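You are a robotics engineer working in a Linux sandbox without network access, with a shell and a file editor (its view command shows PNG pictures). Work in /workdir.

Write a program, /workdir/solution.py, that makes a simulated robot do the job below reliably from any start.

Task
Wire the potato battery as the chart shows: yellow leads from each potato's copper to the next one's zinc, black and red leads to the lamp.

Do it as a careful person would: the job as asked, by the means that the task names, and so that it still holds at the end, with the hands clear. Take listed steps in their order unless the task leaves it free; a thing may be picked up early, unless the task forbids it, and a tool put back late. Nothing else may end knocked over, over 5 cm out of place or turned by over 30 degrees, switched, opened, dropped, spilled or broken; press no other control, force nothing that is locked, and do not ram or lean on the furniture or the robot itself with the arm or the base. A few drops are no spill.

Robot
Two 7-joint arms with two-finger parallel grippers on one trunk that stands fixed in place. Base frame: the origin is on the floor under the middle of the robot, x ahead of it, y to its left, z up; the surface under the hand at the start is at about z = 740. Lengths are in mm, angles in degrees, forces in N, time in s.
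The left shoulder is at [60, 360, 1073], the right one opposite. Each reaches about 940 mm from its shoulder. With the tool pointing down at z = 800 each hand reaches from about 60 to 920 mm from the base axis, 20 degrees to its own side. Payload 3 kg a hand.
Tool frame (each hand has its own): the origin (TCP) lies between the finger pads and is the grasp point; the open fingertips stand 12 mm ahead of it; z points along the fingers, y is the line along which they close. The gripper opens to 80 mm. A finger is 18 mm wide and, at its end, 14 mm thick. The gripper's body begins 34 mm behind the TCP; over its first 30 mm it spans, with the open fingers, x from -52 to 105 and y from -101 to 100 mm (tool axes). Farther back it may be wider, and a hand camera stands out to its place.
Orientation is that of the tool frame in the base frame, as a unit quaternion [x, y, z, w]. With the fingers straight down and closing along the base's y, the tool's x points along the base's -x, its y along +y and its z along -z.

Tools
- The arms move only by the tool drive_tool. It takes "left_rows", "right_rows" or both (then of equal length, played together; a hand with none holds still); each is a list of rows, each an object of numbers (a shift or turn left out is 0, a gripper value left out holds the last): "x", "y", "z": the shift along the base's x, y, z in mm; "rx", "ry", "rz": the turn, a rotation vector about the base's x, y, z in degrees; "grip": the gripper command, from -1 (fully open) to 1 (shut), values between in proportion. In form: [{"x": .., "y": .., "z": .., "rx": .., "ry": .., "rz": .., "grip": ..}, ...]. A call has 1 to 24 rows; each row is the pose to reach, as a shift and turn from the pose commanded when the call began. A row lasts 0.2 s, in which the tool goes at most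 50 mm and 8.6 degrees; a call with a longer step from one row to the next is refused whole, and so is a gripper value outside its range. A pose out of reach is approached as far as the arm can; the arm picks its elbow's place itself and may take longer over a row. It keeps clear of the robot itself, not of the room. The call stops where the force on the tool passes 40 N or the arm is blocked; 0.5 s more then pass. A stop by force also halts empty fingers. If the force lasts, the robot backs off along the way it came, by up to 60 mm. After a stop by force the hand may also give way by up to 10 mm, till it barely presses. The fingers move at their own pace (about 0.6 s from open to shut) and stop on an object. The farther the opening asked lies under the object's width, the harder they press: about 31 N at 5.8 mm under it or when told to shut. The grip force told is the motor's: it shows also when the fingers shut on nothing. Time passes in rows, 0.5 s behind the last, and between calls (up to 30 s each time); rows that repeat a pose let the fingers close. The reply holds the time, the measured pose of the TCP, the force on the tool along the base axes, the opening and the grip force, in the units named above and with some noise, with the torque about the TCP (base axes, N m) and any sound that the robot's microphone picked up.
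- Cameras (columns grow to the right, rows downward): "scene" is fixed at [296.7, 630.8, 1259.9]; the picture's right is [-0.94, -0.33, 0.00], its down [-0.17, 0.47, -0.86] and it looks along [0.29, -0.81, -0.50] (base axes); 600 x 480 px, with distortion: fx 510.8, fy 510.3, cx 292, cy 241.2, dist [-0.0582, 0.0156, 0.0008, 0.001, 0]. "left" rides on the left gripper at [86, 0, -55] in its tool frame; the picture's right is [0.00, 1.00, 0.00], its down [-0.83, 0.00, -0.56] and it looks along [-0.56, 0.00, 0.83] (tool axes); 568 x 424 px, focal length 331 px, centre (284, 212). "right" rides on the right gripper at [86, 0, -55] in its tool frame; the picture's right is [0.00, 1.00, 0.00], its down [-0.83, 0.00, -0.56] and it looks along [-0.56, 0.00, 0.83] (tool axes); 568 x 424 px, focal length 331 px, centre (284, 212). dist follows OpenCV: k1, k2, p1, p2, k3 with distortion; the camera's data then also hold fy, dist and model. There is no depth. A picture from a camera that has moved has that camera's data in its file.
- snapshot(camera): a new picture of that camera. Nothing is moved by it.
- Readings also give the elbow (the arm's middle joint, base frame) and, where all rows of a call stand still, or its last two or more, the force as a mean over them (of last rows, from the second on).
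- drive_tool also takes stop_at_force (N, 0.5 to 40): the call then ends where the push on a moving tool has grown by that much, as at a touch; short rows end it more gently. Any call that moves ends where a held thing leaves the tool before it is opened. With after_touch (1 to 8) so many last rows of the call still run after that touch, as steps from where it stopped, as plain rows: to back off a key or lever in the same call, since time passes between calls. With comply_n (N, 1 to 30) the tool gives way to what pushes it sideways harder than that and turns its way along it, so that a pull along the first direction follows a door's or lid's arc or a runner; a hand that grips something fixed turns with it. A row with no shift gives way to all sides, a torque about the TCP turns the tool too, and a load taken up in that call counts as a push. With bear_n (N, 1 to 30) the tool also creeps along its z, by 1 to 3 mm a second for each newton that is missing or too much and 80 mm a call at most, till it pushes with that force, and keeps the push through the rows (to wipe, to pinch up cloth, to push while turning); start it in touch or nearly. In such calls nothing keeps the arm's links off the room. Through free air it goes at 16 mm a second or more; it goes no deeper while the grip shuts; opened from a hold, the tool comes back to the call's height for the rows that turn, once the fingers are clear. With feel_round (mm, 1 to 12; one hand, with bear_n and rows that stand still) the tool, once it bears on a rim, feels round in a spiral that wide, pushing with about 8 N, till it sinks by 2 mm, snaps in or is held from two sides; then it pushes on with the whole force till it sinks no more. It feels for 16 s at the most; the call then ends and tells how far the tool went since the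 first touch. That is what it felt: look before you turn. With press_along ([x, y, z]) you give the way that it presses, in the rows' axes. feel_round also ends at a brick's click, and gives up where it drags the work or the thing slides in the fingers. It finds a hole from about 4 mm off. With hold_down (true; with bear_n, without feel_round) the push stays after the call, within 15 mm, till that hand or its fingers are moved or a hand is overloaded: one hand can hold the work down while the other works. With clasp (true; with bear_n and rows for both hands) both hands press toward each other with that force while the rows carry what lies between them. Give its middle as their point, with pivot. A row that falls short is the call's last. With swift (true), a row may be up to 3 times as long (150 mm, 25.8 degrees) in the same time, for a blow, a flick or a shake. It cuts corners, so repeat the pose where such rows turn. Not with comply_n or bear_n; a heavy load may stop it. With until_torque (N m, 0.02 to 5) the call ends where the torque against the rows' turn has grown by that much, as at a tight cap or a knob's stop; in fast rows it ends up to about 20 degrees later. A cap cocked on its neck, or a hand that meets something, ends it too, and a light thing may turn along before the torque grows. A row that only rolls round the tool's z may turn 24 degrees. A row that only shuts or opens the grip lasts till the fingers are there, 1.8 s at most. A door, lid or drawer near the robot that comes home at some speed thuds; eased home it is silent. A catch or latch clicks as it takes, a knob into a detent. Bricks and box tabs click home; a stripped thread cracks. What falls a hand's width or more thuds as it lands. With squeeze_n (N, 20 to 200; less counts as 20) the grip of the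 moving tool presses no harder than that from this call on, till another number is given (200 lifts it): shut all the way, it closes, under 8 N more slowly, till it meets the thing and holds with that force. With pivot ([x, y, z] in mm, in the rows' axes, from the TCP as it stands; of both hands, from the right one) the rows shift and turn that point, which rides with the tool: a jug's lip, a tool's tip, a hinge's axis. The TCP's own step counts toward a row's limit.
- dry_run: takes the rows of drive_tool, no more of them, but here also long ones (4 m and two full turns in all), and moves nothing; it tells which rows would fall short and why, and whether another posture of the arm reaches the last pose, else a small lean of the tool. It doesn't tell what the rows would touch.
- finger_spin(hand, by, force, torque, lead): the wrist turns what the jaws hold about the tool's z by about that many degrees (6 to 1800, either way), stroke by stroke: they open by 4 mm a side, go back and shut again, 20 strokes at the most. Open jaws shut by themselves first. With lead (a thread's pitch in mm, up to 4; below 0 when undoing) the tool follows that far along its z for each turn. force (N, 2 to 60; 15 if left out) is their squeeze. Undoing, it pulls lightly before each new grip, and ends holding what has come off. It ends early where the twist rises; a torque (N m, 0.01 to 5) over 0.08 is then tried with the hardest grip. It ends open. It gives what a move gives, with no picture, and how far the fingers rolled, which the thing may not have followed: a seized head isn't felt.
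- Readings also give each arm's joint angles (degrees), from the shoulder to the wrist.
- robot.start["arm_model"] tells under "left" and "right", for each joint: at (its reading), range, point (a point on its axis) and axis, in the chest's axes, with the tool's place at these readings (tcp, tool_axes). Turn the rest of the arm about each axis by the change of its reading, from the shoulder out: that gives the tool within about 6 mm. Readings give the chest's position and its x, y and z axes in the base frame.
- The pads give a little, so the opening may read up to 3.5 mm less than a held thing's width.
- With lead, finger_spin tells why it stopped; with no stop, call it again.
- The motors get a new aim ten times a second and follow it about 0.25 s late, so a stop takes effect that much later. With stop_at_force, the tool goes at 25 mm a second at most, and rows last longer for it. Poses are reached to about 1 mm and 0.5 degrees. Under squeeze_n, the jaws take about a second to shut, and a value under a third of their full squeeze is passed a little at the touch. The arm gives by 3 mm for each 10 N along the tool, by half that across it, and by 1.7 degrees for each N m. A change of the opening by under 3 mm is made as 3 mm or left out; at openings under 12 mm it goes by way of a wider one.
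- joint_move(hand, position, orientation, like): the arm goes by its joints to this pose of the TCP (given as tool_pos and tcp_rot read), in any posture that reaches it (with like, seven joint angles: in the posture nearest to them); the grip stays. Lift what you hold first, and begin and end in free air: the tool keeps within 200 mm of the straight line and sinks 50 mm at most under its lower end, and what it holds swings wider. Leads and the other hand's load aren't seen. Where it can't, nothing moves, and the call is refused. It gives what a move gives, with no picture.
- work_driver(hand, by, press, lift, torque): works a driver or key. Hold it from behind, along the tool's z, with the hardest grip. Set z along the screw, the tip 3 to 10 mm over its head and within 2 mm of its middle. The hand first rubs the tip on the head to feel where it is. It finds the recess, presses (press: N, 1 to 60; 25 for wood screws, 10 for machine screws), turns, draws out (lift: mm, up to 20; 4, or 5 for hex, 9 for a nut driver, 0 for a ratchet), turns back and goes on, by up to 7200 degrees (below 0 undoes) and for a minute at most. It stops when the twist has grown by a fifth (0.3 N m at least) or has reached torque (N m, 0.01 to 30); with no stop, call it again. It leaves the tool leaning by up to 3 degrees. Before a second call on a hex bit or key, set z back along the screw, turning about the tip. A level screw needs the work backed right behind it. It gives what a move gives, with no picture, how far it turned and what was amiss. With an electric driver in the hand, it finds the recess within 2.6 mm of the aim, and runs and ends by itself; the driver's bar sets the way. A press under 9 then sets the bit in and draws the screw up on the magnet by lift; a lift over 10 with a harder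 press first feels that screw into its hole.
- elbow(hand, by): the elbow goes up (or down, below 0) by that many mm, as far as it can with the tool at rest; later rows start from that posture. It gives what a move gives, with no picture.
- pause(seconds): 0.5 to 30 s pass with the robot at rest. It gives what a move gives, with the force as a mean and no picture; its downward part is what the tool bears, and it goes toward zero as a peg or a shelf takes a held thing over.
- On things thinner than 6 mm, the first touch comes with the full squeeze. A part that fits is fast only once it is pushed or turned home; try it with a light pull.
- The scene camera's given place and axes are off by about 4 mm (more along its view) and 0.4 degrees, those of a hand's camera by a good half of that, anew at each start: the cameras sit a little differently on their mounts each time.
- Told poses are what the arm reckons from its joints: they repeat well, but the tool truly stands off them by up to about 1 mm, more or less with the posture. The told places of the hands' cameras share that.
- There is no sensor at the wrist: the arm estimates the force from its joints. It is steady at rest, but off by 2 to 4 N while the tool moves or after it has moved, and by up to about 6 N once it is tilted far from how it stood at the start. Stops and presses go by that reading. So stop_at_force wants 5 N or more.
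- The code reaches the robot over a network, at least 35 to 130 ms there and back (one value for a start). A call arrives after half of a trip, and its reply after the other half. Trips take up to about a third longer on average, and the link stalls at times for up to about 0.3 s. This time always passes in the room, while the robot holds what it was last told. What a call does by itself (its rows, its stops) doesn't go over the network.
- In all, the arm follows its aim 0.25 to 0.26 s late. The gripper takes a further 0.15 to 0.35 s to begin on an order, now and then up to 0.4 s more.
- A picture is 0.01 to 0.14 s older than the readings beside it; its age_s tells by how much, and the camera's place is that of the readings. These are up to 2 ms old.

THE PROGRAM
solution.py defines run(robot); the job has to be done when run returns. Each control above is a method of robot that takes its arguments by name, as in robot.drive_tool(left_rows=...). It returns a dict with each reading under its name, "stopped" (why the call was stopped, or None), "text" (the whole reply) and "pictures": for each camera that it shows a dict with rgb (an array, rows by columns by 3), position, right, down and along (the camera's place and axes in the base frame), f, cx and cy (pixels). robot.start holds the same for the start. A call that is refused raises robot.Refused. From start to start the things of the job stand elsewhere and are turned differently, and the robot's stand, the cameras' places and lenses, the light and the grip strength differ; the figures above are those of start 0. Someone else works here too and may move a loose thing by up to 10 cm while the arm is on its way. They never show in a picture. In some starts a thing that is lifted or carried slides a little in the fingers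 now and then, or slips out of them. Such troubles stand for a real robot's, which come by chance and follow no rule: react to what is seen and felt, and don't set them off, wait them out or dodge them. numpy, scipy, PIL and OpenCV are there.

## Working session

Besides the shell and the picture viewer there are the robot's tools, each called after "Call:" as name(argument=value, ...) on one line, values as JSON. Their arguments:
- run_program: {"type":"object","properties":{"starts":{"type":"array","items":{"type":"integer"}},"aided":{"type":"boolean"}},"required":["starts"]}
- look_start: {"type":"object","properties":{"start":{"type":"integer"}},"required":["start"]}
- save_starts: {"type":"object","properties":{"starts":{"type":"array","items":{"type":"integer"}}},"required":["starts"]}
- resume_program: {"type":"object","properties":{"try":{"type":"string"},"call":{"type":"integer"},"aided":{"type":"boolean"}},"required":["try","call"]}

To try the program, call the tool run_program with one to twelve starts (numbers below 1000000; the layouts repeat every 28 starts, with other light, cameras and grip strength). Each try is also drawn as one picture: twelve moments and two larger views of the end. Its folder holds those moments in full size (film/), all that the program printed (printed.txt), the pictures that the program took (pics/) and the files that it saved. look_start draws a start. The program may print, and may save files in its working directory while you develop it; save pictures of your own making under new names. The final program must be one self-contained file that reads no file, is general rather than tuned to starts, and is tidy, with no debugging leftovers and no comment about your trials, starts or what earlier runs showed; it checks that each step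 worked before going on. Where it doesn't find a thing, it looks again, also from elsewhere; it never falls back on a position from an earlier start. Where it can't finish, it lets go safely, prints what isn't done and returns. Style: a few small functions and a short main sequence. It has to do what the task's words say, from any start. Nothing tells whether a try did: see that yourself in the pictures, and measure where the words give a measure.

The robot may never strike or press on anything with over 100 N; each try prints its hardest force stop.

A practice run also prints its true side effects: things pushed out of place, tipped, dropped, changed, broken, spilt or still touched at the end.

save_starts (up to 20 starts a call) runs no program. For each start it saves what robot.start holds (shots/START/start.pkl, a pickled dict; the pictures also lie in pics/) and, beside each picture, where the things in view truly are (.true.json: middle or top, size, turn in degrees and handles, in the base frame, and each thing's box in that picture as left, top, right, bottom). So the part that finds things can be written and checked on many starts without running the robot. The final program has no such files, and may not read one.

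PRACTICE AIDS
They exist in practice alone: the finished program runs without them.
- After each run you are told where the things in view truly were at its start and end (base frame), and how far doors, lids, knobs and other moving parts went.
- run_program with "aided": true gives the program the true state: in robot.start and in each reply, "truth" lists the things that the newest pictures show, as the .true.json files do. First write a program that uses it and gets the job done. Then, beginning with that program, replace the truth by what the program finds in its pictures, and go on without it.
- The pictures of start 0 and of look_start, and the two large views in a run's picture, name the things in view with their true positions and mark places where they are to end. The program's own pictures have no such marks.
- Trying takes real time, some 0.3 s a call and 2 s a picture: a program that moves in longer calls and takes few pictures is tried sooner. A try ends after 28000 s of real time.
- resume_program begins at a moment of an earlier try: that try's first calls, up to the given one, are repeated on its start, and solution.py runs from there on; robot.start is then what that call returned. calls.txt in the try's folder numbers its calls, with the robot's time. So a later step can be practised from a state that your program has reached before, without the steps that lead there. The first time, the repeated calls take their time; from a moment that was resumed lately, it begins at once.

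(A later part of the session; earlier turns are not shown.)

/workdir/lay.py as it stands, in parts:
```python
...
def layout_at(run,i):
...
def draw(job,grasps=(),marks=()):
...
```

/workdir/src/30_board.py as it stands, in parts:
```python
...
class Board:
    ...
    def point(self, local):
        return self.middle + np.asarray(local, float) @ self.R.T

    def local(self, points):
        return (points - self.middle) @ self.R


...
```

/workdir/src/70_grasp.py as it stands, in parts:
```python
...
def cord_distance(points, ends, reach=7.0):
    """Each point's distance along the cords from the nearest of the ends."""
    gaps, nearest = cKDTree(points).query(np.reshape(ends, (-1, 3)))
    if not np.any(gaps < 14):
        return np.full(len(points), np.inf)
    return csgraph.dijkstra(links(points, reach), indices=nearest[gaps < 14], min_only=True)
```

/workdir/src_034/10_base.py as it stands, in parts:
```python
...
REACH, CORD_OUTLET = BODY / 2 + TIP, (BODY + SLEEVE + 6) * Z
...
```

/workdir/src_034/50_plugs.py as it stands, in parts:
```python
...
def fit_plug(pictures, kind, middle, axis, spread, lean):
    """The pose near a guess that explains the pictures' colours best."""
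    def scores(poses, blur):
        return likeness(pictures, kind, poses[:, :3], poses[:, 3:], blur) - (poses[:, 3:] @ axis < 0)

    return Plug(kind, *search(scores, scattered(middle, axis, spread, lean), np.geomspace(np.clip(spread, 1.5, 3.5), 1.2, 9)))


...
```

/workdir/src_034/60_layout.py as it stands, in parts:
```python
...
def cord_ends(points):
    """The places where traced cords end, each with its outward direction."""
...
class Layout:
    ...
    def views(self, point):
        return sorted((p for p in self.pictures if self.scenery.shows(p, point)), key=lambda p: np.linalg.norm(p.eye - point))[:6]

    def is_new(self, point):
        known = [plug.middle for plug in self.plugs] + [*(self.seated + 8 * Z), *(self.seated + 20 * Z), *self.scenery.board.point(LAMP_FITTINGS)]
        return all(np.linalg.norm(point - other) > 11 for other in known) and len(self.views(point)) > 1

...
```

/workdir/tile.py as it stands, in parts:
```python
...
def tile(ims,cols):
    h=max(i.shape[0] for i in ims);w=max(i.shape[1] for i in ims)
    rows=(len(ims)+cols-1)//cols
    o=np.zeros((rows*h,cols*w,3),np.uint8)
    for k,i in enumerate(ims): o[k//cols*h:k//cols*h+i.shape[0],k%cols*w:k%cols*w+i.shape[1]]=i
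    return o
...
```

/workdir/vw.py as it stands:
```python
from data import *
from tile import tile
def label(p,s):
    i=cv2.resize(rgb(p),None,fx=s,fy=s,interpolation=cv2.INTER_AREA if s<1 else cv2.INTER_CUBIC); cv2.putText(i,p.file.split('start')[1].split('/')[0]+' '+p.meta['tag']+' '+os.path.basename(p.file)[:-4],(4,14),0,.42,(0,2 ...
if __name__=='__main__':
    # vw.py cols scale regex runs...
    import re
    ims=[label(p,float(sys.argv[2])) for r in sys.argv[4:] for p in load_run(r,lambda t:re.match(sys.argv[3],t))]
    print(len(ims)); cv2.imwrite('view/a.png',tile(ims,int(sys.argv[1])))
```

```bash
cd /workdir && cat > /tmp/t.py <<'EOF'
import sys; sys.path.insert(0,'/workdir')
from lay import *
import devlib
for run,i,kind,colour,at in (('160',538,'black','black',(-77,-46,-12)),('140',539,'copper','red',(60,40,10)),('167',315,'zinc','yellow',(-45,-100,10))):
    job=layout_at('runs/034_start'+run,i); L=job.layout; sc=job.scenery; at=sc.point(at)
    p=max((fit_plug(L.views(at),kind,at+d*Z,np.zeros(3),5.,1.) for d in (-8,0,8)),key=lambda p:p.score)
    print(run,sc.local(p.middle),p.axis,p.score,L.is_new(p.middle),[(q.kind,sc.local(q.middle).round()) for q in L.plugs if np.linalg.norm(q.middle-at)<60])
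    pts=L.cords[colour]; d=cord_distance(pts,job.anchor+CORD_OUTLET,9.); print('  pts',len(pts),'from anchor max',d[np.isfinite(d)].max() if np.isfinite(d).any() else None,'ends',[sc.local(e).round() for e,_ in cord_ends(pts) if np.linalg.norm(e-at)<50])
    cv2.imwrite('/tmp/%s.png'%run,draw(job)[250:720,400:1130])
cv2.imwrite('view/a.png',tile([cv2.imread('/tmp/%s.png'%r) for r in ('160','140','167')],2))
EOF
python /tmp/t.py
```

```text
160 [-76.2  -43.5  -13.24] [ 1.   -0.09  0.03] 0.8315603 True []
  pts 376 from anchor max None ends [array([-87., -47., -14.]), array([-76., -48., -13.]), array([-64., -48., -10.])]
140 [55.68 37.19 12.43] [ 0.72 -0.35 -0.6 ] 0.8224974 False [('copper', array([56., 37., 12.]))]
  pts 145 from anchor max 51.94912080431955 ends []
167 [-52.73 -99.66   5.59] [ 0.92  0.35 -0.14] 0.50429773 True []
  pts 900 from anchor max 407.7644731030964 ends [array([ -68., -113.,    4.]), array([ -45., -118.,   34.]), array([-45., -77.,  44.])]
```

View /workdir/view/a.png

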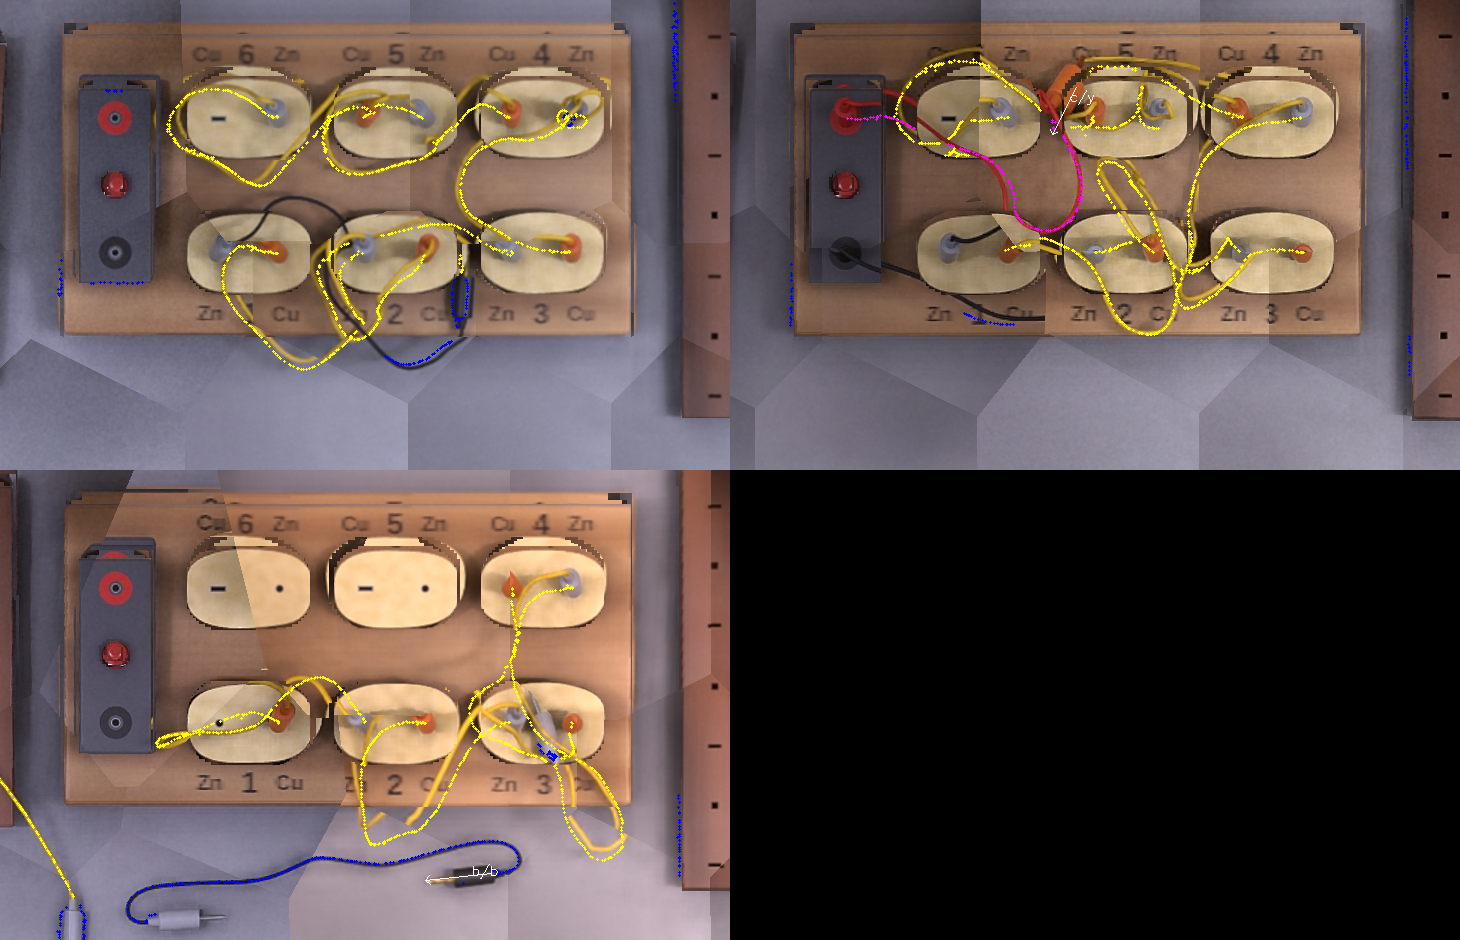

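```bash
cd /workdir && wc -l src/*.py && cat src/10_base.py src/20_motion.py
```

```text
   179 src/10_base.py
   180 src/20_motion.py
   213 src/30_board.py
    85 src/40_cords.py
   191 src/50_plugs.py
    44 src/55_hanging.py
   138 src/60_layout.py
   181 src/70_grasp.py
   158 src/75_take.py
   219 src/80_pass.py
   144 src/85_insert.py
   257 src/95_main.py
  1989 total
"""Wire the potato battery.

Each lead is lifted off the table, its plugs are passed from hand to hand until one
hand holds them along their axis, and they are pushed into their holes under sight.
Lengths are in mm; poses are (position, rotation matrix) in the base frame.
"""
import functools
import itertools

import cv2
import numpy as np
from scipy import ndimage, optimize, sparse, stats
from scipy.sparse import csgraph
from scipy.spatial import cKDTree
from scipy.spatial.transform import Rotation

X, Y, Z = np.eye(3)
HANDS = ("left", "right")
SIDE = {"left": 1, "right": -1}
OTHER = {"left": "right", "right": "left"}
CAMERA_AT, CAMERA_PITCH = np.array([86.0, 0.0, -55.0]), 34.0
PADS = np.array([[0.0, -45.0, 2.0], [0.0, 45.0, 2.0]])
WRIST, EASY_REACH, PLAIN_POSTURE = 207.0, 765.0, [-30, -30, 0, 150, 0, 60, -30]

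TABLE, POTATO_TOP, RACK_TOP = 740.0, 47.5, 27.5
POTATOES = [(x, y) for x in (-45, 45) for y in (98, 0, -98)]
HOLES = {"1Zn": (-45, 118, 0), "1Cu": (-45, 78, 0), "2Zn": (-45, 20, 0), "2Cu": (-45, -20, 0),
         "3Zn": (-45, -78, 0), "3Cu": (-45, -118, 0), "4Zn": (45, -118, 0), "4Cu": (45, -78, 0),
         "5Zn": (45, -20, 0), "5Cu": (45, 20, 0), "6Zn": (45, 78, 0), "6Cu": (45, 118, 0),
         "black socket": (-45, 187.2, 4), "red socket": (45, 187.2, 4)}
LEADS = [("yellow", {"copper": f"{n}Cu", "zinc": f"{n + 1}Zn"}) for n in range(1, 6)]
LEADS += [("black", {"zinc": "1Zn", "black": "black socket"}), ("red", {"copper": "6Cu", "red": "red socket"})]
LAMP_FITTINGS = [(-45, 186, 0), (0, 186, 8), (45, 186, 0)]
USUAL_TINT = np.array([0.04, 0.0, 0.11])
COLOURS = ("yellow", "black", "red")
LAMP_LEAD = {"zinc": "black", "copper": "red"}
BODY, RADIUS, TIP, SLEEVE, CORD = 26.0, 6.5, 18.0, 7.0, 290.0
REACH, CORD_OUTLET = BODY / 2 + TIP, (BODY + SLEEVE + 6) * Z
GRIP_APART, V_PITCH, PATIENCE = 22.5, 50.0, 24


class Setback(Exception):
    """A step did not work out; the lead in work is begun anew."""


class LostFromSight(Setback):
    """A plug is not where it was seen a moment ago."""


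# ---------------------------------------------------------------- geometry

def unit(v):
    v = np.asarray(v, float)
    return v / (np.linalg.norm(v, axis=-1, keepdims=True) + 1e-12)


def turn(axis, degrees):
    return Rotation.from_rotvec(unit(axis) * np.radians(degrees)).as_matrix()


def rotvec(R):
    return np.degrees(Rotation.from_matrix(R).as_rotvec())


def angle(a, b):
    return np.degrees(np.arccos(np.clip(unit(a) @ unit(b), -1, 1)))


def level_with(a, b):
    """The smallest turn that takes one direction to another."""
    return turn(np.cross(a, b) + 1e-9 * X, angle(a, b))


def frame(z, x):
    """Tool axes with the fingers along z and the camera's side towards x."""
    z = unit(z)
    x = unit(x - z * (x @ z))
    return np.column_stack([x, np.cross(z, x), z])


def viewpoint(eye, target, up):
    """The tool pose that puts the hand's camera at eye, looking at target."""
    R = frame(target - eye, up) @ turn(Y, CAMERA_PITCH)
    return eye - R @ CAMERA_AT, R


def grid(xs, ys, z):
    return np.stack(np.broadcast_arrays(xs[:, None], ys[None, :], float(z)), -1)


def box_points(xs, ys, zs):
    return np.array(list(itertools.product(xs, ys, zs)), float)


def sample(image, uv, nearest=False):
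    """The image's values at the pixels uv (any shape); zero outside."""
    flat = np.asarray(uv, np.float32).reshape(-1, 2)
    count = len(flat)
    flat = np.resize(flat, (count // 1024 + 1, 1024, 2))
    out = cv2.remap(image, flat, None, cv2.INTER_NEAREST if nearest else cv2.INTER_LINEAR)
    return out.reshape((-1,) + image.shape[2:])[:count].reshape(uv.shape[:-1] + image.shape[2:])


@functools.lru_cache(maxsize=8)
def beside_fingers(shape, opening):
    """One where a hand's camera sees past its own fingers."""
    down, across = np.indices(shape) - np.array(shape)[:, None, None] / 2
    return np.float32((down < 80) | (np.abs(across) < 1.55 * opening - 6))


def kept(make):
    """Keeps a map with values from 0 to 1 with its picture, in bytes."""
    @functools.wraps(make)
    def get(picture, *arguments):
        if (make, arguments) not in picture.maps:
            picture.maps[make, arguments] = np.uint8(np.clip(make(picture, *arguments), 0, 1) * 255)
        return picture.maps[make, arguments] * np.float32(1 / 255)

    return get


@functools.lru_cache(maxsize=7)
def logarithm(picture, tint):
    """A picture's colours on a logarithmic scale, without the camera's cast."""
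    return cv2.LUT(picture.rgb, np.float32(np.log(np.arange(256.0) + 10)[:, None, None] - tint))


class Picture:
    """A picture of a hand's camera, placed by the hand's pose and the camera's calibration."""

    def __init__(self, data, hand, pose, opening, correction, tint):
        self.hand, self.pose, self.tint, self.rgb, self.maps = hand, pose, tint, data["rgb"], {}
        self.f, self.centre = data["f"], np.array([data["cx"], data["cy"]]) - 0.5
        self.told = np.column_stack([data["right"], data["down"], data["along"]])
        self.clear = beside_fingers(self.rgb.shape[:2], round(opening))
        self.correct(correction)

    def correct(self, correction):
        self.eye = self.pose[0] + self.pose[1] @ CAMERA_AT + self.told @ correction[:3]
        self.axes = self.told @ Rotation.from_rotvec(np.radians(correction[3:])).as_matrix()

    @property
    def log(self):
        return logarithm(self, tuple(self.tint))

    @property
    def light(self):
        return cv2.transform(self.log, np.full((1, 3), 1 / 3))

    @property
    def warm(self):
        """Red over green; grey has none of it."""
        return self.log[..., 0] - self.log[..., 1]

    @property
    def yellow(self):
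        """Green over blue; grey has none of it."""
        return self.log[..., 1] - self.log[..., 2]

    def project(self, points):
        local = (points - self.eye) @ self.axes
        return self.f * local[..., :2] / np.maximum(local[..., 2:], 1.0) + self.centre

    def ray(self, uv):
        xy = (np.asarray(uv, float) - self.centre) / self.f
        return unit(np.concatenate([xy, np.ones_like(xy[..., :1])], -1) @ self.axes.T)

    def on_level(self, uv, z):
        ray = self.ray(uv)
        return self.eye + ray * ((z - self.eye[2]) / ray[..., 2])[..., None]

    def lookup(self, image, points):
        return sample(image, self.project(points))


def share(pictures, test, points):
    """For each point, the share of the pictures that show it in which it passes a colour test."""
    seen = sum(p.lookup(p.clear, points) for p in pictures)
    return sum(p.lookup(p.clear * test(p), points) for p in pictures) / np.maximum(seen, 1)


# ---------------------------------------------------------------- the arms

class Arm:
    """One arm's kinematics, to tell ahead whether its joints allow a way."""

    def __init__(self, start, hand):
        model, chest = start["arm_model"][hand], np.array(start["chest axes"]).T
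        origin = np.array(start["chest position"])
        self.zero, self.range = np.radians(model["at"]), np.radians(model["range"])
        self.points, self.axes = model["point"] @ chest.T + origin, model["axis"] @ chest.T
        self.tcp, self.tool = chest @ model["tcp"] + origin, chest @ np.array(model["tool_axes"]).T

    def forward(self, joints):
        R, shift, points, axes = np.eye(3), np.zeros(3), [], []
        turns = Rotation.from_rotvec(self.axes * (joints - self.zero)[:, None]).as_matrix()
        for point, axis, M in zip(self.points, self.axes, turns):
            points.append(R @ point + shift)
            axes.append(R @ axis)
            shift, R = shift + R @ (point - M @ point), R @ M
        return R @ self.tcp + shift, R @ self.tool, np.array(points), np.array(axes)

    def follow(self, joints, poses):
        """The joints at the end of a way, and the least room (degrees) that they have on its second half."""
        low, high = self.range.T
        room = []
        for position, R in poses:
            for _ in range(4):
                at, tool, points, axes = self.forward(joints)
                error = np.r_[(position - at) / 300, np.radians(rotvec(R @ tool.T))]
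                J = np.r_[np.cross(axes, at - points).T / 300, axes.T]
                inverse = J.T @ np.linalg.inv(J @ J.T + 1e-3 * np.eye(6))
                strain = (2 * joints - low - high) / (high - low)
                step = inverse @ error - (np.eye(7) - inverse @ J) @ (0.1 * strain ** 5)
                joints = np.clip(joints + step * min(1, 0.4 / np.abs(step).max()), low, high)
            spare = np.minimum(joints - low - np.radians([0, 0, 0, 20, 0, 0, 0]), high - joints)
            room.append(np.degrees(spare.min()) - 300 * np.linalg.norm(error))
        return joints, min(room[len(room) // 2:])

    def plan(self, joints, start, goal):
        """The better of the two ways round for the wrist: (way, joints at its end, room)."""
        swing = unit(np.cross(start[1][:, 2], goal[1][:, 2]) + 1e-9 * X), angle(start[1][:, 2], goal[1][:, 2])
        roll = rotvec((turn(*swing) @ start[1]).T @ goal[1])[2]
        options = []
        for twist in (roll, roll - 360 * np.sign(roll)):
            way = Way(start, goal[0] - start[0], swing, twist)
            count = 2 + int(max(way.length / 100, way.turned / 20))
            options.append((way, *self.follow(joints, [way.at(t) for t in np.linspace(0, 1, count + 1)[1:]])))
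            if options[-1][2] > 8 or abs(roll) < 25:
                break
        return max(options, key=lambda option: option[2])


class Way:
    """A straight move, along which the tool swings its axis over and rolls about it."""

    def __init__(self, start, shift, swing, twist):
        self.start, self.shift, self.swing, self.twist = start, shift, swing, twist
        self.length, self.turned = np.linalg.norm(shift), np.hypot(swing[1], twist)

    def at(self, t):
        return self.start[0] + t * self.shift, turn(self.swing[0], t * self.swing[1]) @ self.start[1] @ turn(Z, t * self.twist)


class Rig:
    """The robot, with its last readings and its cameras' calibration."""

    def __init__(self, robot):
        self.robot, self.state = robot, robot.start
        self.arms = {hand: Arm(robot.start, hand) for hand in HANDS}
        self.correction = {hand: np.zeros(6) for hand in HANDS}
        self.tint = {hand: USUAL_TINT for hand in HANDS}
        self.aim = {hand: self.pose(hand) for hand in HANDS}
        self.shut, self.snaps = dict.fromkeys(HANDS, False), 0

    def pose(self, hand):
        return np.array(self.state[hand + "_tool_pos"]), Rotation.from_quat(self.state[hand + "_tcp_rot"]).as_matrix()

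    def joints(self, hand):
        return np.radians(self.state[hand + "_joint angles"])

    def width(self, hand):
        return self.state[hand + "_grip_width"]

    def force(self, hand):
        return np.array(self.state[hand + "_contact_force"])

    def stretch(self, hand, pose):
        """How far a pose puts the wrist from the shoulder."""
        return np.linalg.norm(pose[0] - WRIST * pose[1][:, 2] - self.arms[hand].points[1])

    def within_reach(self, hand, pose):
        """The pose, drawn level towards the shoulder as far as the arm needs."""
        inward = unit((self.arms[hand].points[1] - pose[0]) * [1, 1, 0])
        return pose[0] + inward * 1.15 * max(self.stretch(hand, pose) - EASY_REACH, 0), pose[1]

    def plan(self, hand, goal):
        return self.arms[hand].plan(self.joints(hand), self.aim[hand], goal)

    def hear(self, reply, moved=()):
        """Keeps a reply. After a stop, the next rows count from where the hands stand."""
        self.state = reply
        self.snaps += "snap" in reply["text"]
        log_reply(self)  # dev
        if reply["stopped"] or "out of reach" in reply["text"]:
            for hand in HANDS:
                if hand in moved or np.linalg.norm(self.pose(hand)[0] - self.aim[hand][0]) > 2.5:
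                    self.aim[hand] = self.pose(hand)
        return reply["stopped"]

    def rows(self, poses):
        def row(hand, position, R):
            step = np.r_[position - self.aim[hand][0], rotvec(R @ self.aim[hand][1].T)]
            return dict(zip(("x", "y", "z", "rx", "ry", "rz"), step.tolist()))

        return {hand + "_rows": [row(hand, *pose) for pose in path] for hand, path in poses.items()}

    def drive(self, poses, **options):
        """One call through the listed poses of each hand; tells why it stopped, if it did."""
        reply = self.robot.drive_tool(**self.rows(poses), **options)
        self.aim.update({hand: path[-1] for hand, path in poses.items()})
        return self.hear(reply, poses)

    def move(self, goals, step=45.0, again=True):
        """Takes the hands to their goals together, starting and ending gently; an arm that falls short raises its elbow and goes on."""
        ways = {hand: self.plan(hand, goal)[0] for hand, goal in goals.items()}
        rows = max(max(way.length / step, way.turned / 7.5) for way in ways.values())
        count = int(rows + (1.9 if rows > 1 else 1))
        pace = np.ones(count)
        pace[[0, -1]] = 0.55
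        times = np.cumsum(pace) / pace.sum()
        for part in np.array_split(times, (count - 1) // 22 + 1):
            stopped = self.drive({hand: [way.at(t) for t in part] for hand, way in ways.items()})
            short = [hand for hand, way in ways.items() if self.missed(hand, way.at(part[-1]))]
            if stopped or (short and not again):
                raise Setback(f"a move fell short ({stopped or 'out of reach'})")
            if short:
                self.hear(self.robot.elbow(hand=short[0], by=300), short)
                return self.move(goals, step, again=False)

    def unwind(self, hand, pose):
        """Goes to a pose by the joints, into the arm's plain posture with the elbow on top."""
        self.hear(self.robot.joint_move(hand=hand, position=pose[0].tolist(), like=PLAIN_POSTURE,
                                        orientation=Rotation.from_matrix(pose[1]).as_quat().tolist()))
        self.aim[hand] = self.pose(hand)

    def can_go(self, hand, stations):
        """Whether the joints have room on the way through the stations, and the robot finds it in reach."""
        joints, pose, path = self.joints(hand), self.aim[hand], []
        for goal in stations:
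            way, joints, room = self.arms[hand].plan(joints, pose, goal)
            pose, path = goal, path + [way.at(t) for t in (1 / 3, 2 / 3, 1)]
            if room < 4:
                return False
        return "fall short" not in self.robot.dry_run(**self.rows({hand: path}))["text"]

    def missed(self, hand, goal):
        position, R = self.pose(hand)
        return np.linalg.norm(position - goal[0]) > 6 or np.linalg.norm(rotvec(R @ goal[1].T)) > 4

    def shift(self, hand, by, step=45.0):
        position, R = self.aim[hand]
        self.move({hand: (position + by, R)}, step)

    def grip(self, hand, width):
        self.shut[hand] = width == 0
        if self.hear(self.robot.drive_tool(**{hand + "_rows": [{"grip": max(1 - width / 40, -1)}]}), [hand]):
            raise Setback("the fingers met something")
        return self.width(hand)

    def has_plug(self, hand):
        return 9.5 < self.width(hand) < 14.5

    def wait(self, seconds):
        self.hear(self.robot.pause(seconds=seconds))

    def look(self, hand):
        data = self.robot.snapshot(camera=hand)["pictures"][hand]
        return Picture(data, hand, self.pose(hand), self.width(hand), self.correction[hand], self.tint[hand])
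```

```bash
cd /workdir && cat src/95_main.py src/85_insert.py
```

```text
# ---------------------------------------------------------------- the job

class Job:
    """The wiring, with what is known of its state: the holes that have a plug in them, and those where it is home."""

    def __init__(self, rig, scenery):
        self.rig, self.scenery = rig, scenery
        self.filled, self.home, self.failures = set(), set(), []
        self.layout, self.anchor, self.free_end = None, None, None
        self.unwired, self.other_cords, self.other_plugs = None, None, []

    @property
    def holes(self):
        return {name: self.scenery.board.point(local) for name, local in HOLES.items()}

    def seated(self):
        return np.reshape([self.holes[name] for name in self.filled], (-1, 3))

    def look_round(self, aside):
        """Surveys the table and checks that the plugs put in so far still stand in their holes."""
        rig, self.layout = self.rig, None
        rig.tag = 'survey'  # dev
        pictures = survey(rig, self.scenery.board.middle + aside * Y)
        rig.move({hand: rest(hand) for hand in HANDS})
        note(rig, 'drift', *[np.degrees(rig.joints(hand)).round() for hand in HANDS])  # dev
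        for hand in HANDS:
            rig.unwind(hand, rest(hand))
        note(rig, 'plain', *[np.degrees(rig.joints(hand)).round() for hand in HANDS], *[rig.pose(hand)[0] - rest(hand)[0] for hand in HANDS])  # dev
        self.scenery.place(follow_board(pictures, self.scenery.board))
        note(rig, 'board', *follow_board.last)  # dev
        self.layout = Layout(pictures, self.scenery, self.seated())
        if not self.filled:
            self.unwired = self.layout.cords["yellow"]
        for kind, name in (end for _, ends in LEADS for end in ends.items() if end[1] in self.filled):
            plug = self.layout.standing(self.holes[name], kind)
            note(rig, 'stands', name, plug.score, plug.at(BODY / 2)[2] - self.holes[name][2])  # dev
            if self.layout.is_empty(self.holes[name], kind):
                note(rig, 'GONE', name)  # dev
                self.filled.discard(name)
                self.home.discard(name)
            elif plug.score > 0.6 and plug.at(BODY / 2)[2] > self.holes[name][2] + 3.5:
                note(rig, 'PROUD', name)  # dev
                self.home.discard(name)
        self.layout.seated = self.seated()

    def open_leads(self):
        """The leads still to be done; those that are begun come first."""
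        leads = [(colour, ends) for colour, ends in LEADS if not self.home.issuperset(ends.values())]
        return sorted(leads, key=lambda lead: self.filled.isdisjoint(lead[1].values()))

    def inserters(self, names):
        """The hands that reach these holes with ease, or else the one that reaches them best."""
        def stretch(hand):
            return max(self.rig.stretch(hand, (self.holes[name] + 40 * Z, upright(hand, self.scenery))) for name in names)

        return [hand for hand in HANDS if stretch(hand) < EASY_REACH - 25] or [min(HANDS, key=stretch)]

    def take(self, finder, grasps, colour, preferred, preference):
        """Closes a hand on the best of the grasps; returns the grasp and the hand."""
        handicap = {hand: preference * (hand not in preferred) for hand in HANDS}
        grasp, hand = choose_grasp(self.rig, self.scenery, finder.ranked(grasps, colour, self.failures), handicap)
        note(self.rig, 'GRASP', colour, hand, preferred, grasp.plug and grasp.plug.kind, self.scenery.local(grasp.target).round(), grasp.cost, 'o%d' % grasp.opening)  # dev
        self.failures.append((grasp.target, 15, 90))
        close_on(self.rig, self.scenery, hand, grasp, colour)
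        return grasp, hand

    def fetch(self, colour, ends):
        """Takes a lead off the table; returns the hand that then has one of its plugs along its axis, and the plug."""
        rig, scenery, inserters = self.rig, self.scenery, self.inserters(ends.values())
        if "zinc" in ends:
            self.layout.find_zinc(colour, scenery.is_hemmed_in)
        finder = GraspFinder(self.layout)
        self.other_cords, self.other_plugs = self.layout.cords["yellow"], [plug.middle for plug in self.layout.plugs]
        _, holder = self.take(finder, [*finder.plug_grasps(colour), *finder.cord_grasps(colour, self.unwired)], colour, inserters, 20)
        lift(rig, scenery, holder)
        while True:
            hold_up(rig, scenery, holder)
            holder = OTHER[holder]
            held = catch(rig, holder, colour, list(ends))
            take_over(rig, scenery, holder)
            if OTHER[holder] in inserters:
                return OTHER[holder], hand_over(rig, OTHER[holder], held)

    def seat(self, hand, held, name, partner=None):
        """Pushes the plug that a hand holds into its hole and lets go."""
        rig, snaps = self.rig, self.rig.snaps
        carry_to(rig, self.scenery, hand, self.holes[name], partner)
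        hole = find_way_in(rig, hand, self.scenery, held, self.holes[name])
        self.filled.add(name)
        self.anchor = hole
        if rig.snaps == snaps:
            push_home(rig, hand, 23)
        if rig.snaps > snaps or press_sleeve(rig, hand, hole):
            self.home.add(name)
        release(rig, self.scenery, hand)
        rig.look(hand)  # dev
        note(rig, 'SEATED' if name in self.home else 'UNSNAPPED', name)  # dev

    def wire(self, colour, ends):
        """Wires a loose lead: one hand catches the second plug and keeps it ready while the first goes in."""
        rig, scenery = self.rig, self.scenery
        hand, first = self.fetch(colour, ends)
        helper = OTHER[hand]
        hold_up(rig, scenery, hand)
        second = catch(rig, helper, colour, [kind for kind in ends if kind != first.kind])
        swing_round(rig, scenery, helper, 380, 150 * SIDE[hand] * Y - 130 * Z)
        self.seat(hand, first, ends[first.kind], helper)
        self.free_end = rig.aim[helper][0] * [1, 1, 0] + self.anchor * Z
        rig.shift(hand, 130 * Z + 20 * SIDE[hand] * Y)
        if os.path.exists('/workdir/DROP') and len(self.filled) in ((3, 11), (7, 13), (5, 9))[int(scenery.board.middle[0]) % 3]: rig.grip(helper, 40); raise Setback('DEV DROP')  # dev
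        self.seat(hand, hand_over(rig, hand, second), ends[second.kind])

    def find_free_plug(self, colour, kind):
        """The free plug of the lead that is plugged in at the anchor: near where it was last, and not one that lay there before."""
        near = self.anchor if self.free_end is None else self.free_end
        if kind == "zinc":
            self.layout.find_zinc(colour, lambda end: np.linalg.norm(end - near) < 200, steepest=1.0)
        else:
            self.layout.find_lying(kind, steepest=1.0)

        def doubt(plug):
            other = any(np.linalg.norm(plug.middle - middle) < 6 for middle in self.other_plugs)
            return np.linalg.norm(plug.middle - near) + 400 * other + 60 * (plug.colour is None) - 300 * min(plug.score, 0.85)

        plugs = [plug for plug in self.layout.plugs
                 if plug.kind == kind and plug.colour in (colour, None) and np.linalg.norm(plug.middle - self.anchor) < CORD + 30]
        note(self.rig, 'free', *[v for p in plugs for v in (self.scenery.local(p.middle).round(), p.score, p.colour, doubt(p))])  # dev
        if not plugs or min(map(doubt, plugs)) > 60:
            return None
        plug = min(plugs, key=doubt)
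        plug.colour, self.free_end = colour, plug.middle
        return plug

    def finish(self, colour, kind, name):
        """Picks up the free plug of a lead that is plugged in at the anchor, and plugs it in."""
        rig, plug, finder = self.rig, self.find_free_plug(colour, kind), GraspFinder(self.layout)
        helpers = [OTHER[hand] for hand in self.inserters([name])]
        grasps = [*(finder.free_end_grasps(plug) if plug else ()), *finder.tether_grasps(colour, self.anchor, self.other_cords)]
        grasp, helper = self.take(finder, grasps, colour, helpers, 160)
        for station in (grasp.position + 50 * Z, (grasp.position + self.anchor) / 2 * [1, 1, 0] + (self.anchor + 150) * Z):
            creep(rig, helper, station, 20, 7)
        if not (grasp.ready and helper in helpers):
            raise Setback("the free plug has to be laid down afresh")
        held = Plug(kind, plug.middle, plug.axis).in_tool((grasp.position, grasp.R)).clamped()
        rig.move({helper: beside(rig, helper, self.anchor + 50 * Z)}, 25)
        self.seat(OTHER[helper], hand_over(rig, OTHER[helper], held), name)

    def press_home(self, name):
        """Presses a plug home that stands proud in its hole."""
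        rig, hand, hole = self.rig, self.inserters([name])[0], self.holes[name]
        rig.grip(hand, 22)
        for station in way_to(rig, self.scenery, hand, hole + (BODY + 26) * Z, upright(hand, self.scenery)):
            rig.move({hand: station})
        if press_sleeve(rig, hand, hole):
            self.home.add(name)
        release(rig, self.scenery, hand)
        if name not in self.home:
            raise Setback("a plug did not go home")

    def advance(self, colour, ends):
        """Does what is left to do on one lead."""
        self.rig.tag = 'lead'  # dev
        missing = [(kind, name) for kind, name in ends.items() if name not in self.filled]
        standing = [name for name in ends.values() if name in self.filled]
        self.anchor = self.holes[standing[0]] if standing else None
        if not standing:
            self.wire(colour, ends)
        elif missing:
            self.finish(colour, *missing[0])
        else:
            self.press_home(next(name for name in standing if name not in self.home))
        self.free_end = None

    def let_go(self):
        """Sets down whatever the hands hold: in front of the board if it is plugged in, else at the table's end."""
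        rig, scenery = self.rig, self.scenery
        other, keeper = sorted(HANDS, key=lambda hand: (rig.shut[hand], rig.has_plug(hand), rig.pose(hand)[0][2]))
        if not rig.shut[keeper]:
            return
        rise = scenery.table + 420 - rig.aim[other][0][2]
        if rig.shut[other] and self.anchor is None and rise > 0:
            rig.move({hand: (rig.aim[hand][0] + rise * Z, rig.aim[hand][1]) for hand in HANDS}, 25)
        self.clear_hand(other)
        things = np.concatenate([*self.layout.cords.values(), np.repeat(scenery.rack_holes, 8, 0)])
        if self.anchor is None:
            self.failures.append((park(rig, scenery, keeper, things), 100, 60))
        else:
            self.free_end = lay_in_front(rig, scenery, keeper, self.anchor, things)

    def clear_hand(self, hand):
        """Opens a hand and takes it back from whatever it was at."""
        rig = self.rig
        position, R = rig.aim[hand]
        if position[2] < self.scenery.table + 130:
            release(rig, self.scenery, hand)
        elif position[2] > self.scenery.table + 180 and rig.missed(hand, rest(hand)):
            rig.grip(hand, max(rig.width(hand), 50))
            attempt(rig, rig.shift, hand, -60 * R[:, 2], 20)
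        rig.grip(hand, 80)
        withdraw(rig, self.scenery, hand)

    def clear_hands(self):
        for hand in sorted(HANDS, key=lambda hand: -self.rig.pose(hand)[0][2]):
            attempt(self.rig, self.clear_hand, hand)


def withdraw(rig, scenery, hand):
    """Takes an empty hand up and out to its resting place."""
    position, R = rig.aim[hand]
    above = rig.within_reach(hand, (np.r_[position[:2], max(position[2], scenery.table + 300)], R))[0]
    for station in (position + min(above[2] - position[2], 70) * Z, above, np.r_[rest(hand)[0][:2], above[2]]):
        attempt(rig, rig.move, {hand: (station, R)})
    rig.unwind(hand, rest(hand))


def attempt(rig, step, *arguments):
    """Runs a step; returns its result (True if it has none), or None if it did not work."""
    try:
        return step(*arguments) or True
    except (Setback, rig.robot.Refused) as trouble:
        print(f"{rig.state['t']:.0f} s: {trouble}")
        note(rig, 'SETBACK', trouble)  # dev
        return None


def work(job):
    """Wires lead after lead till a survey shows all plugs in their holes."""
    rig, setbacks = job.rig, 0
    while setbacks < PATIENCE:
        looked = attempt(rig, job.look_round, 35 * np.sin(2.4 * setbacks))
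        if looked and not job.open_leads():
            return
        if not (looked and attempt(rig, job.advance, *job.open_leads()[0])):
            setbacks += 1
            rig.tag = 'undo'  # dev
            for hand in HANDS: rig.look(hand)  # dev
            attempt(rig, job.let_go)
        job.clear_hands()
        save_job(job)  # dev
        if os.path.exists('/workdir/STOP'): return  # dev


def run(robot):
    rig = Rig(robot)
    record(rig)  # dev
    scenery = attempt(rig, get_ready, rig, 0) or attempt(rig, get_ready, rig, 25) or attempt(rig, get_ready, rig, -25)
    if not scenery:
        print("Not done: the board was not found, so no lead was wired")
        return
    job = Job(rig, scenery)
    save_state(rig, job.scenery)  # dev
    work(job)
    for colour, ends in job.open_leads():
        print(f"Not done: the {colour} lead between", " and ".join(ends.values()))
    note(rig, 'END', len(job.home))  # dev


# ---------------------------------------------------------------- plugging in

TRIES = [(0, 0, 0), (0, 0, 0), (1.3, 0, 20), (-1.3, 0, -20), (0, 1.2, 0), (0, -1.2, 0), (2.6, 0, -40), (-2.6, 0, 40),
         (0, 0, 0), (0, 0, 65), (0, 0, -65), (0, 0, 0)]
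ROLLS = (5, -5, 10, -10, 15, -15)


def plumb(hand, scenery, held):
    """Tool axes that set the held plug upright, with its strip along the slits."""
    R = upright(hand, scenery)
    R = level_with(R @ held.axis, -Z) @ R
    across, along, _ = R @ held.strip @ scenery.board.R
    return turn(Z, np.degrees(np.arctan(across / (along + 1e-9)))) @ R


def steer(rig, hand, position, R):
    """Goes to a pose and takes out what the joints' friction leaves of the error."""
    rig.move({hand: (position, R)}, 8)
    for _ in range(3):
        error = position - rig.pose(hand)[0]
        if np.linalg.norm(error * [1, 1, 0.5]) > 0.45:
            rig.shift(hand, error)


def hover(rig, hand, scenery, held, hole):
    """Holds the tip just over a hole; returns the plug as it sits in the fingers now."""
    for _ in range(3):
        R = plumb(hand, scenery, held)
        rig.move({hand: (hole + 14 * Z - R @ held.at(REACH), R)}, 15)
        before, held = held, fit_held(rig.look(hand), rig.pose(hand), held)
        note(rig, 'hold', hand, rig.width(hand), held.score, held.middle, held.axis[0], true_error(rig, held.in_room(rig.pose(hand)), rig.pose(hand)[1]))  # dev
        if not rig.has_plug(hand) or abs(held.axis[0]) > 0.33:
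            raise Setback("the plug slipped in the fingers")
        if angle(before.axis, held.axis) < 3 and np.linalg.norm(before.middle - held.middle) < 3:
            break
    return held


def sight(rig, hand, scenery, hole):
    """The hole's place as the hovering hand's camera sees it, once two findings agree."""
    find, (position, R), findings = find_hole if scenery.board.local(hole)[1] < 150 else find_socket, rig.aim[hand], [hole]
    for aside, rise in ((0, 0), (10, 6), (-10, 6), (0, 20)):
        if rise:
            rig.move({hand: (position + aside * R[:, 1] + rise * Z, R)})
        picture = rig.look(hand)
        pixel = find(picture, hole, 3.5)
        note(rig, 'sight', None if pixel is None else (picture.on_level(pixel, hole[2]) - hole) @ R)  # dev
        if pixel is not None:
            findings.append(picture.on_level(pixel, hole[2]))
            if any(np.linalg.norm(findings[-1] - other) < 1.5 for other in findings[:-1]):
                return findings[-1]
    return hole


def sweep_clear(rig, hand, touch, R, bearing):
    """Draws the tip across the hole just above the surface, to push aside a cord that lies there."""
    aside = turn(Z, bearing) @ X
    rig.move({hand: (touch + 8 * aside + 12 * Z, R)}, 8)
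    steer(rig, hand, touch + 8 * aside + 1.2 * Z, R)
    rig.shift(hand, -15 * aside, 3)


def enters(rig, hand, held, touch, R):
    """Presses the tip lightly down from just above where it touches; tells whether it sinks in.

    A strip that sticks in the slit's mouth is rolled to and fro till it is in line.
    """
    steer(rig, hand, touch + 1.8 * Z, R)
    tip, free, roll = rig.aim[hand][0] - 1.8 * Z + R @ held.at(REACH), rig.force(hand), 0

    def press(steps):
        rig.drive({hand: [(tip - depth * Z - turn(Z, by) @ R @ held.at(REACH), turn(Z, by) @ R) for depth, by in steps + steps[-1:]]})
        note(rig, 'probe', steps[-1][0], touch[2] - rig.pose(hand)[0][2], steps[-1][1], rig.force(hand) - free)  # dev
        return touch[2] - rig.pose(hand)[0][2], (rig.force(hand) - free)[2]

    sunk, push = press([(2, 0), (4, 0), (6, 0)])
    rolls = list(ROLLS) if held.kind == "copper" and sunk > -0.6 else []
    for depth in (8, 10, 12, 14, 16):
        while rolls and push > 7.5 and sunk < 5.2:
            sunk, push = press([(depth - 2, by) for by in np.linspace(roll, rolls[0], 5)[1:]])
            roll = rolls.pop(0)
        if sunk >= 7 or push > (17 if sunk > 2.5 else 7.5):
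            break
        sunk, push = press([(depth, roll)])
    return sunk >= 7


def find_way_in(rig, hand, scenery, held, hole):
    """Gets the tip into the hole, with small changes of place and roll from one try to the next."""
    for count, (ahead, aside, spin) in enumerate(TRIES):
        held = hover(rig, hand, scenery, held, hole)
        seen = sight(rig, hand, scenery, hole)
        R = turn(Z, spin * (held.kind == "copper")) @ plumb(hand, scenery, held)
        touch = seen + R @ ([ahead, aside, 0] - held.at(REACH))
        if count:
            sweep_clear(rig, hand, touch, R, 150 * (count - 1))
        if enters(rig, hand, held, touch, R):
            return seen
        note(rig, 'miss')  # dev
        rig.look(hand)  # dev
        rig.move({hand: (touch + 8 * Z, rig.aim[hand][1])}, 8)
    raise Setback("the plug did not enter its hole")


def push_home(rig, hand, limit):
    """Pushes straight down, giving way sideways, till the plug is heard to snap in or the force is reached."""
    snaps = rig.snaps
    for _ in range(14):
        position, R = rig.aim[hand]
        stopped = rig.drive({hand: [(position + 0.15 * rig.force(hand) * [1, 1, 0] - 2 * Z, R)] * 2})
        if stopped or rig.snaps > snaps or rig.force(hand)[2] > limit:
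            break
    note(rig, 'push', rig.snaps > snaps, rig.pose(hand)[0][2], rig.force(hand))  # dev
    lowest = rig.pose(hand)[0]
    rig.drive({hand: [(lowest - 1.5 * Z, R)] * 2})
    note(rig, 'eased', rig.pose(hand)[0][2] - lowest[2], rig.force(hand))  # dev
    return lowest[2]


def press_sleeve(rig, hand, hole):
    """Sets the fingertips round a standing plug's sleeve and presses on its back; tells whether it is home then."""
    rig.grip(hand, 22)
    R, snaps = rig.aim[hand][1], rig.snaps
    rig.shift(hand, (hole[2] + BODY + 26 - rig.aim[hand][0][2]) * Z, 10)
    rig.move({hand: (hole + (BODY + 26) * Z, level_with(R[:, 2], -Z) @ R)}, 10)
    rig.grip(hand, 8)
    return 7 < push_home(rig, hand, 34) - hole[2] - BODY < 13.2 or rig.snaps > snaps


def carry_to(rig, scenery, hand, hole, partner=None):
    """Brings the held plug to just above a hole; the partner hand keeps its offset."""
    R = upright(hand, scenery)
    for rise, step in ((130, 35), (20, 20)):
        goals = {hand: (hole + (GRIP_APART + TIP + rise) * Z, R)}
        if partner:
            goals[partner] = beside(rig, partner, goals[hand][0])
        rig.move(goals, step)


def beside(rig, helper, position):
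    """Where the helper holds a lead's second plug while the first is plugged in."""
    return rig.within_reach(helper, (position + 150 * SIDE[helper] * Y + 130 * Z, sideways(helper, V_PITCH)))
```

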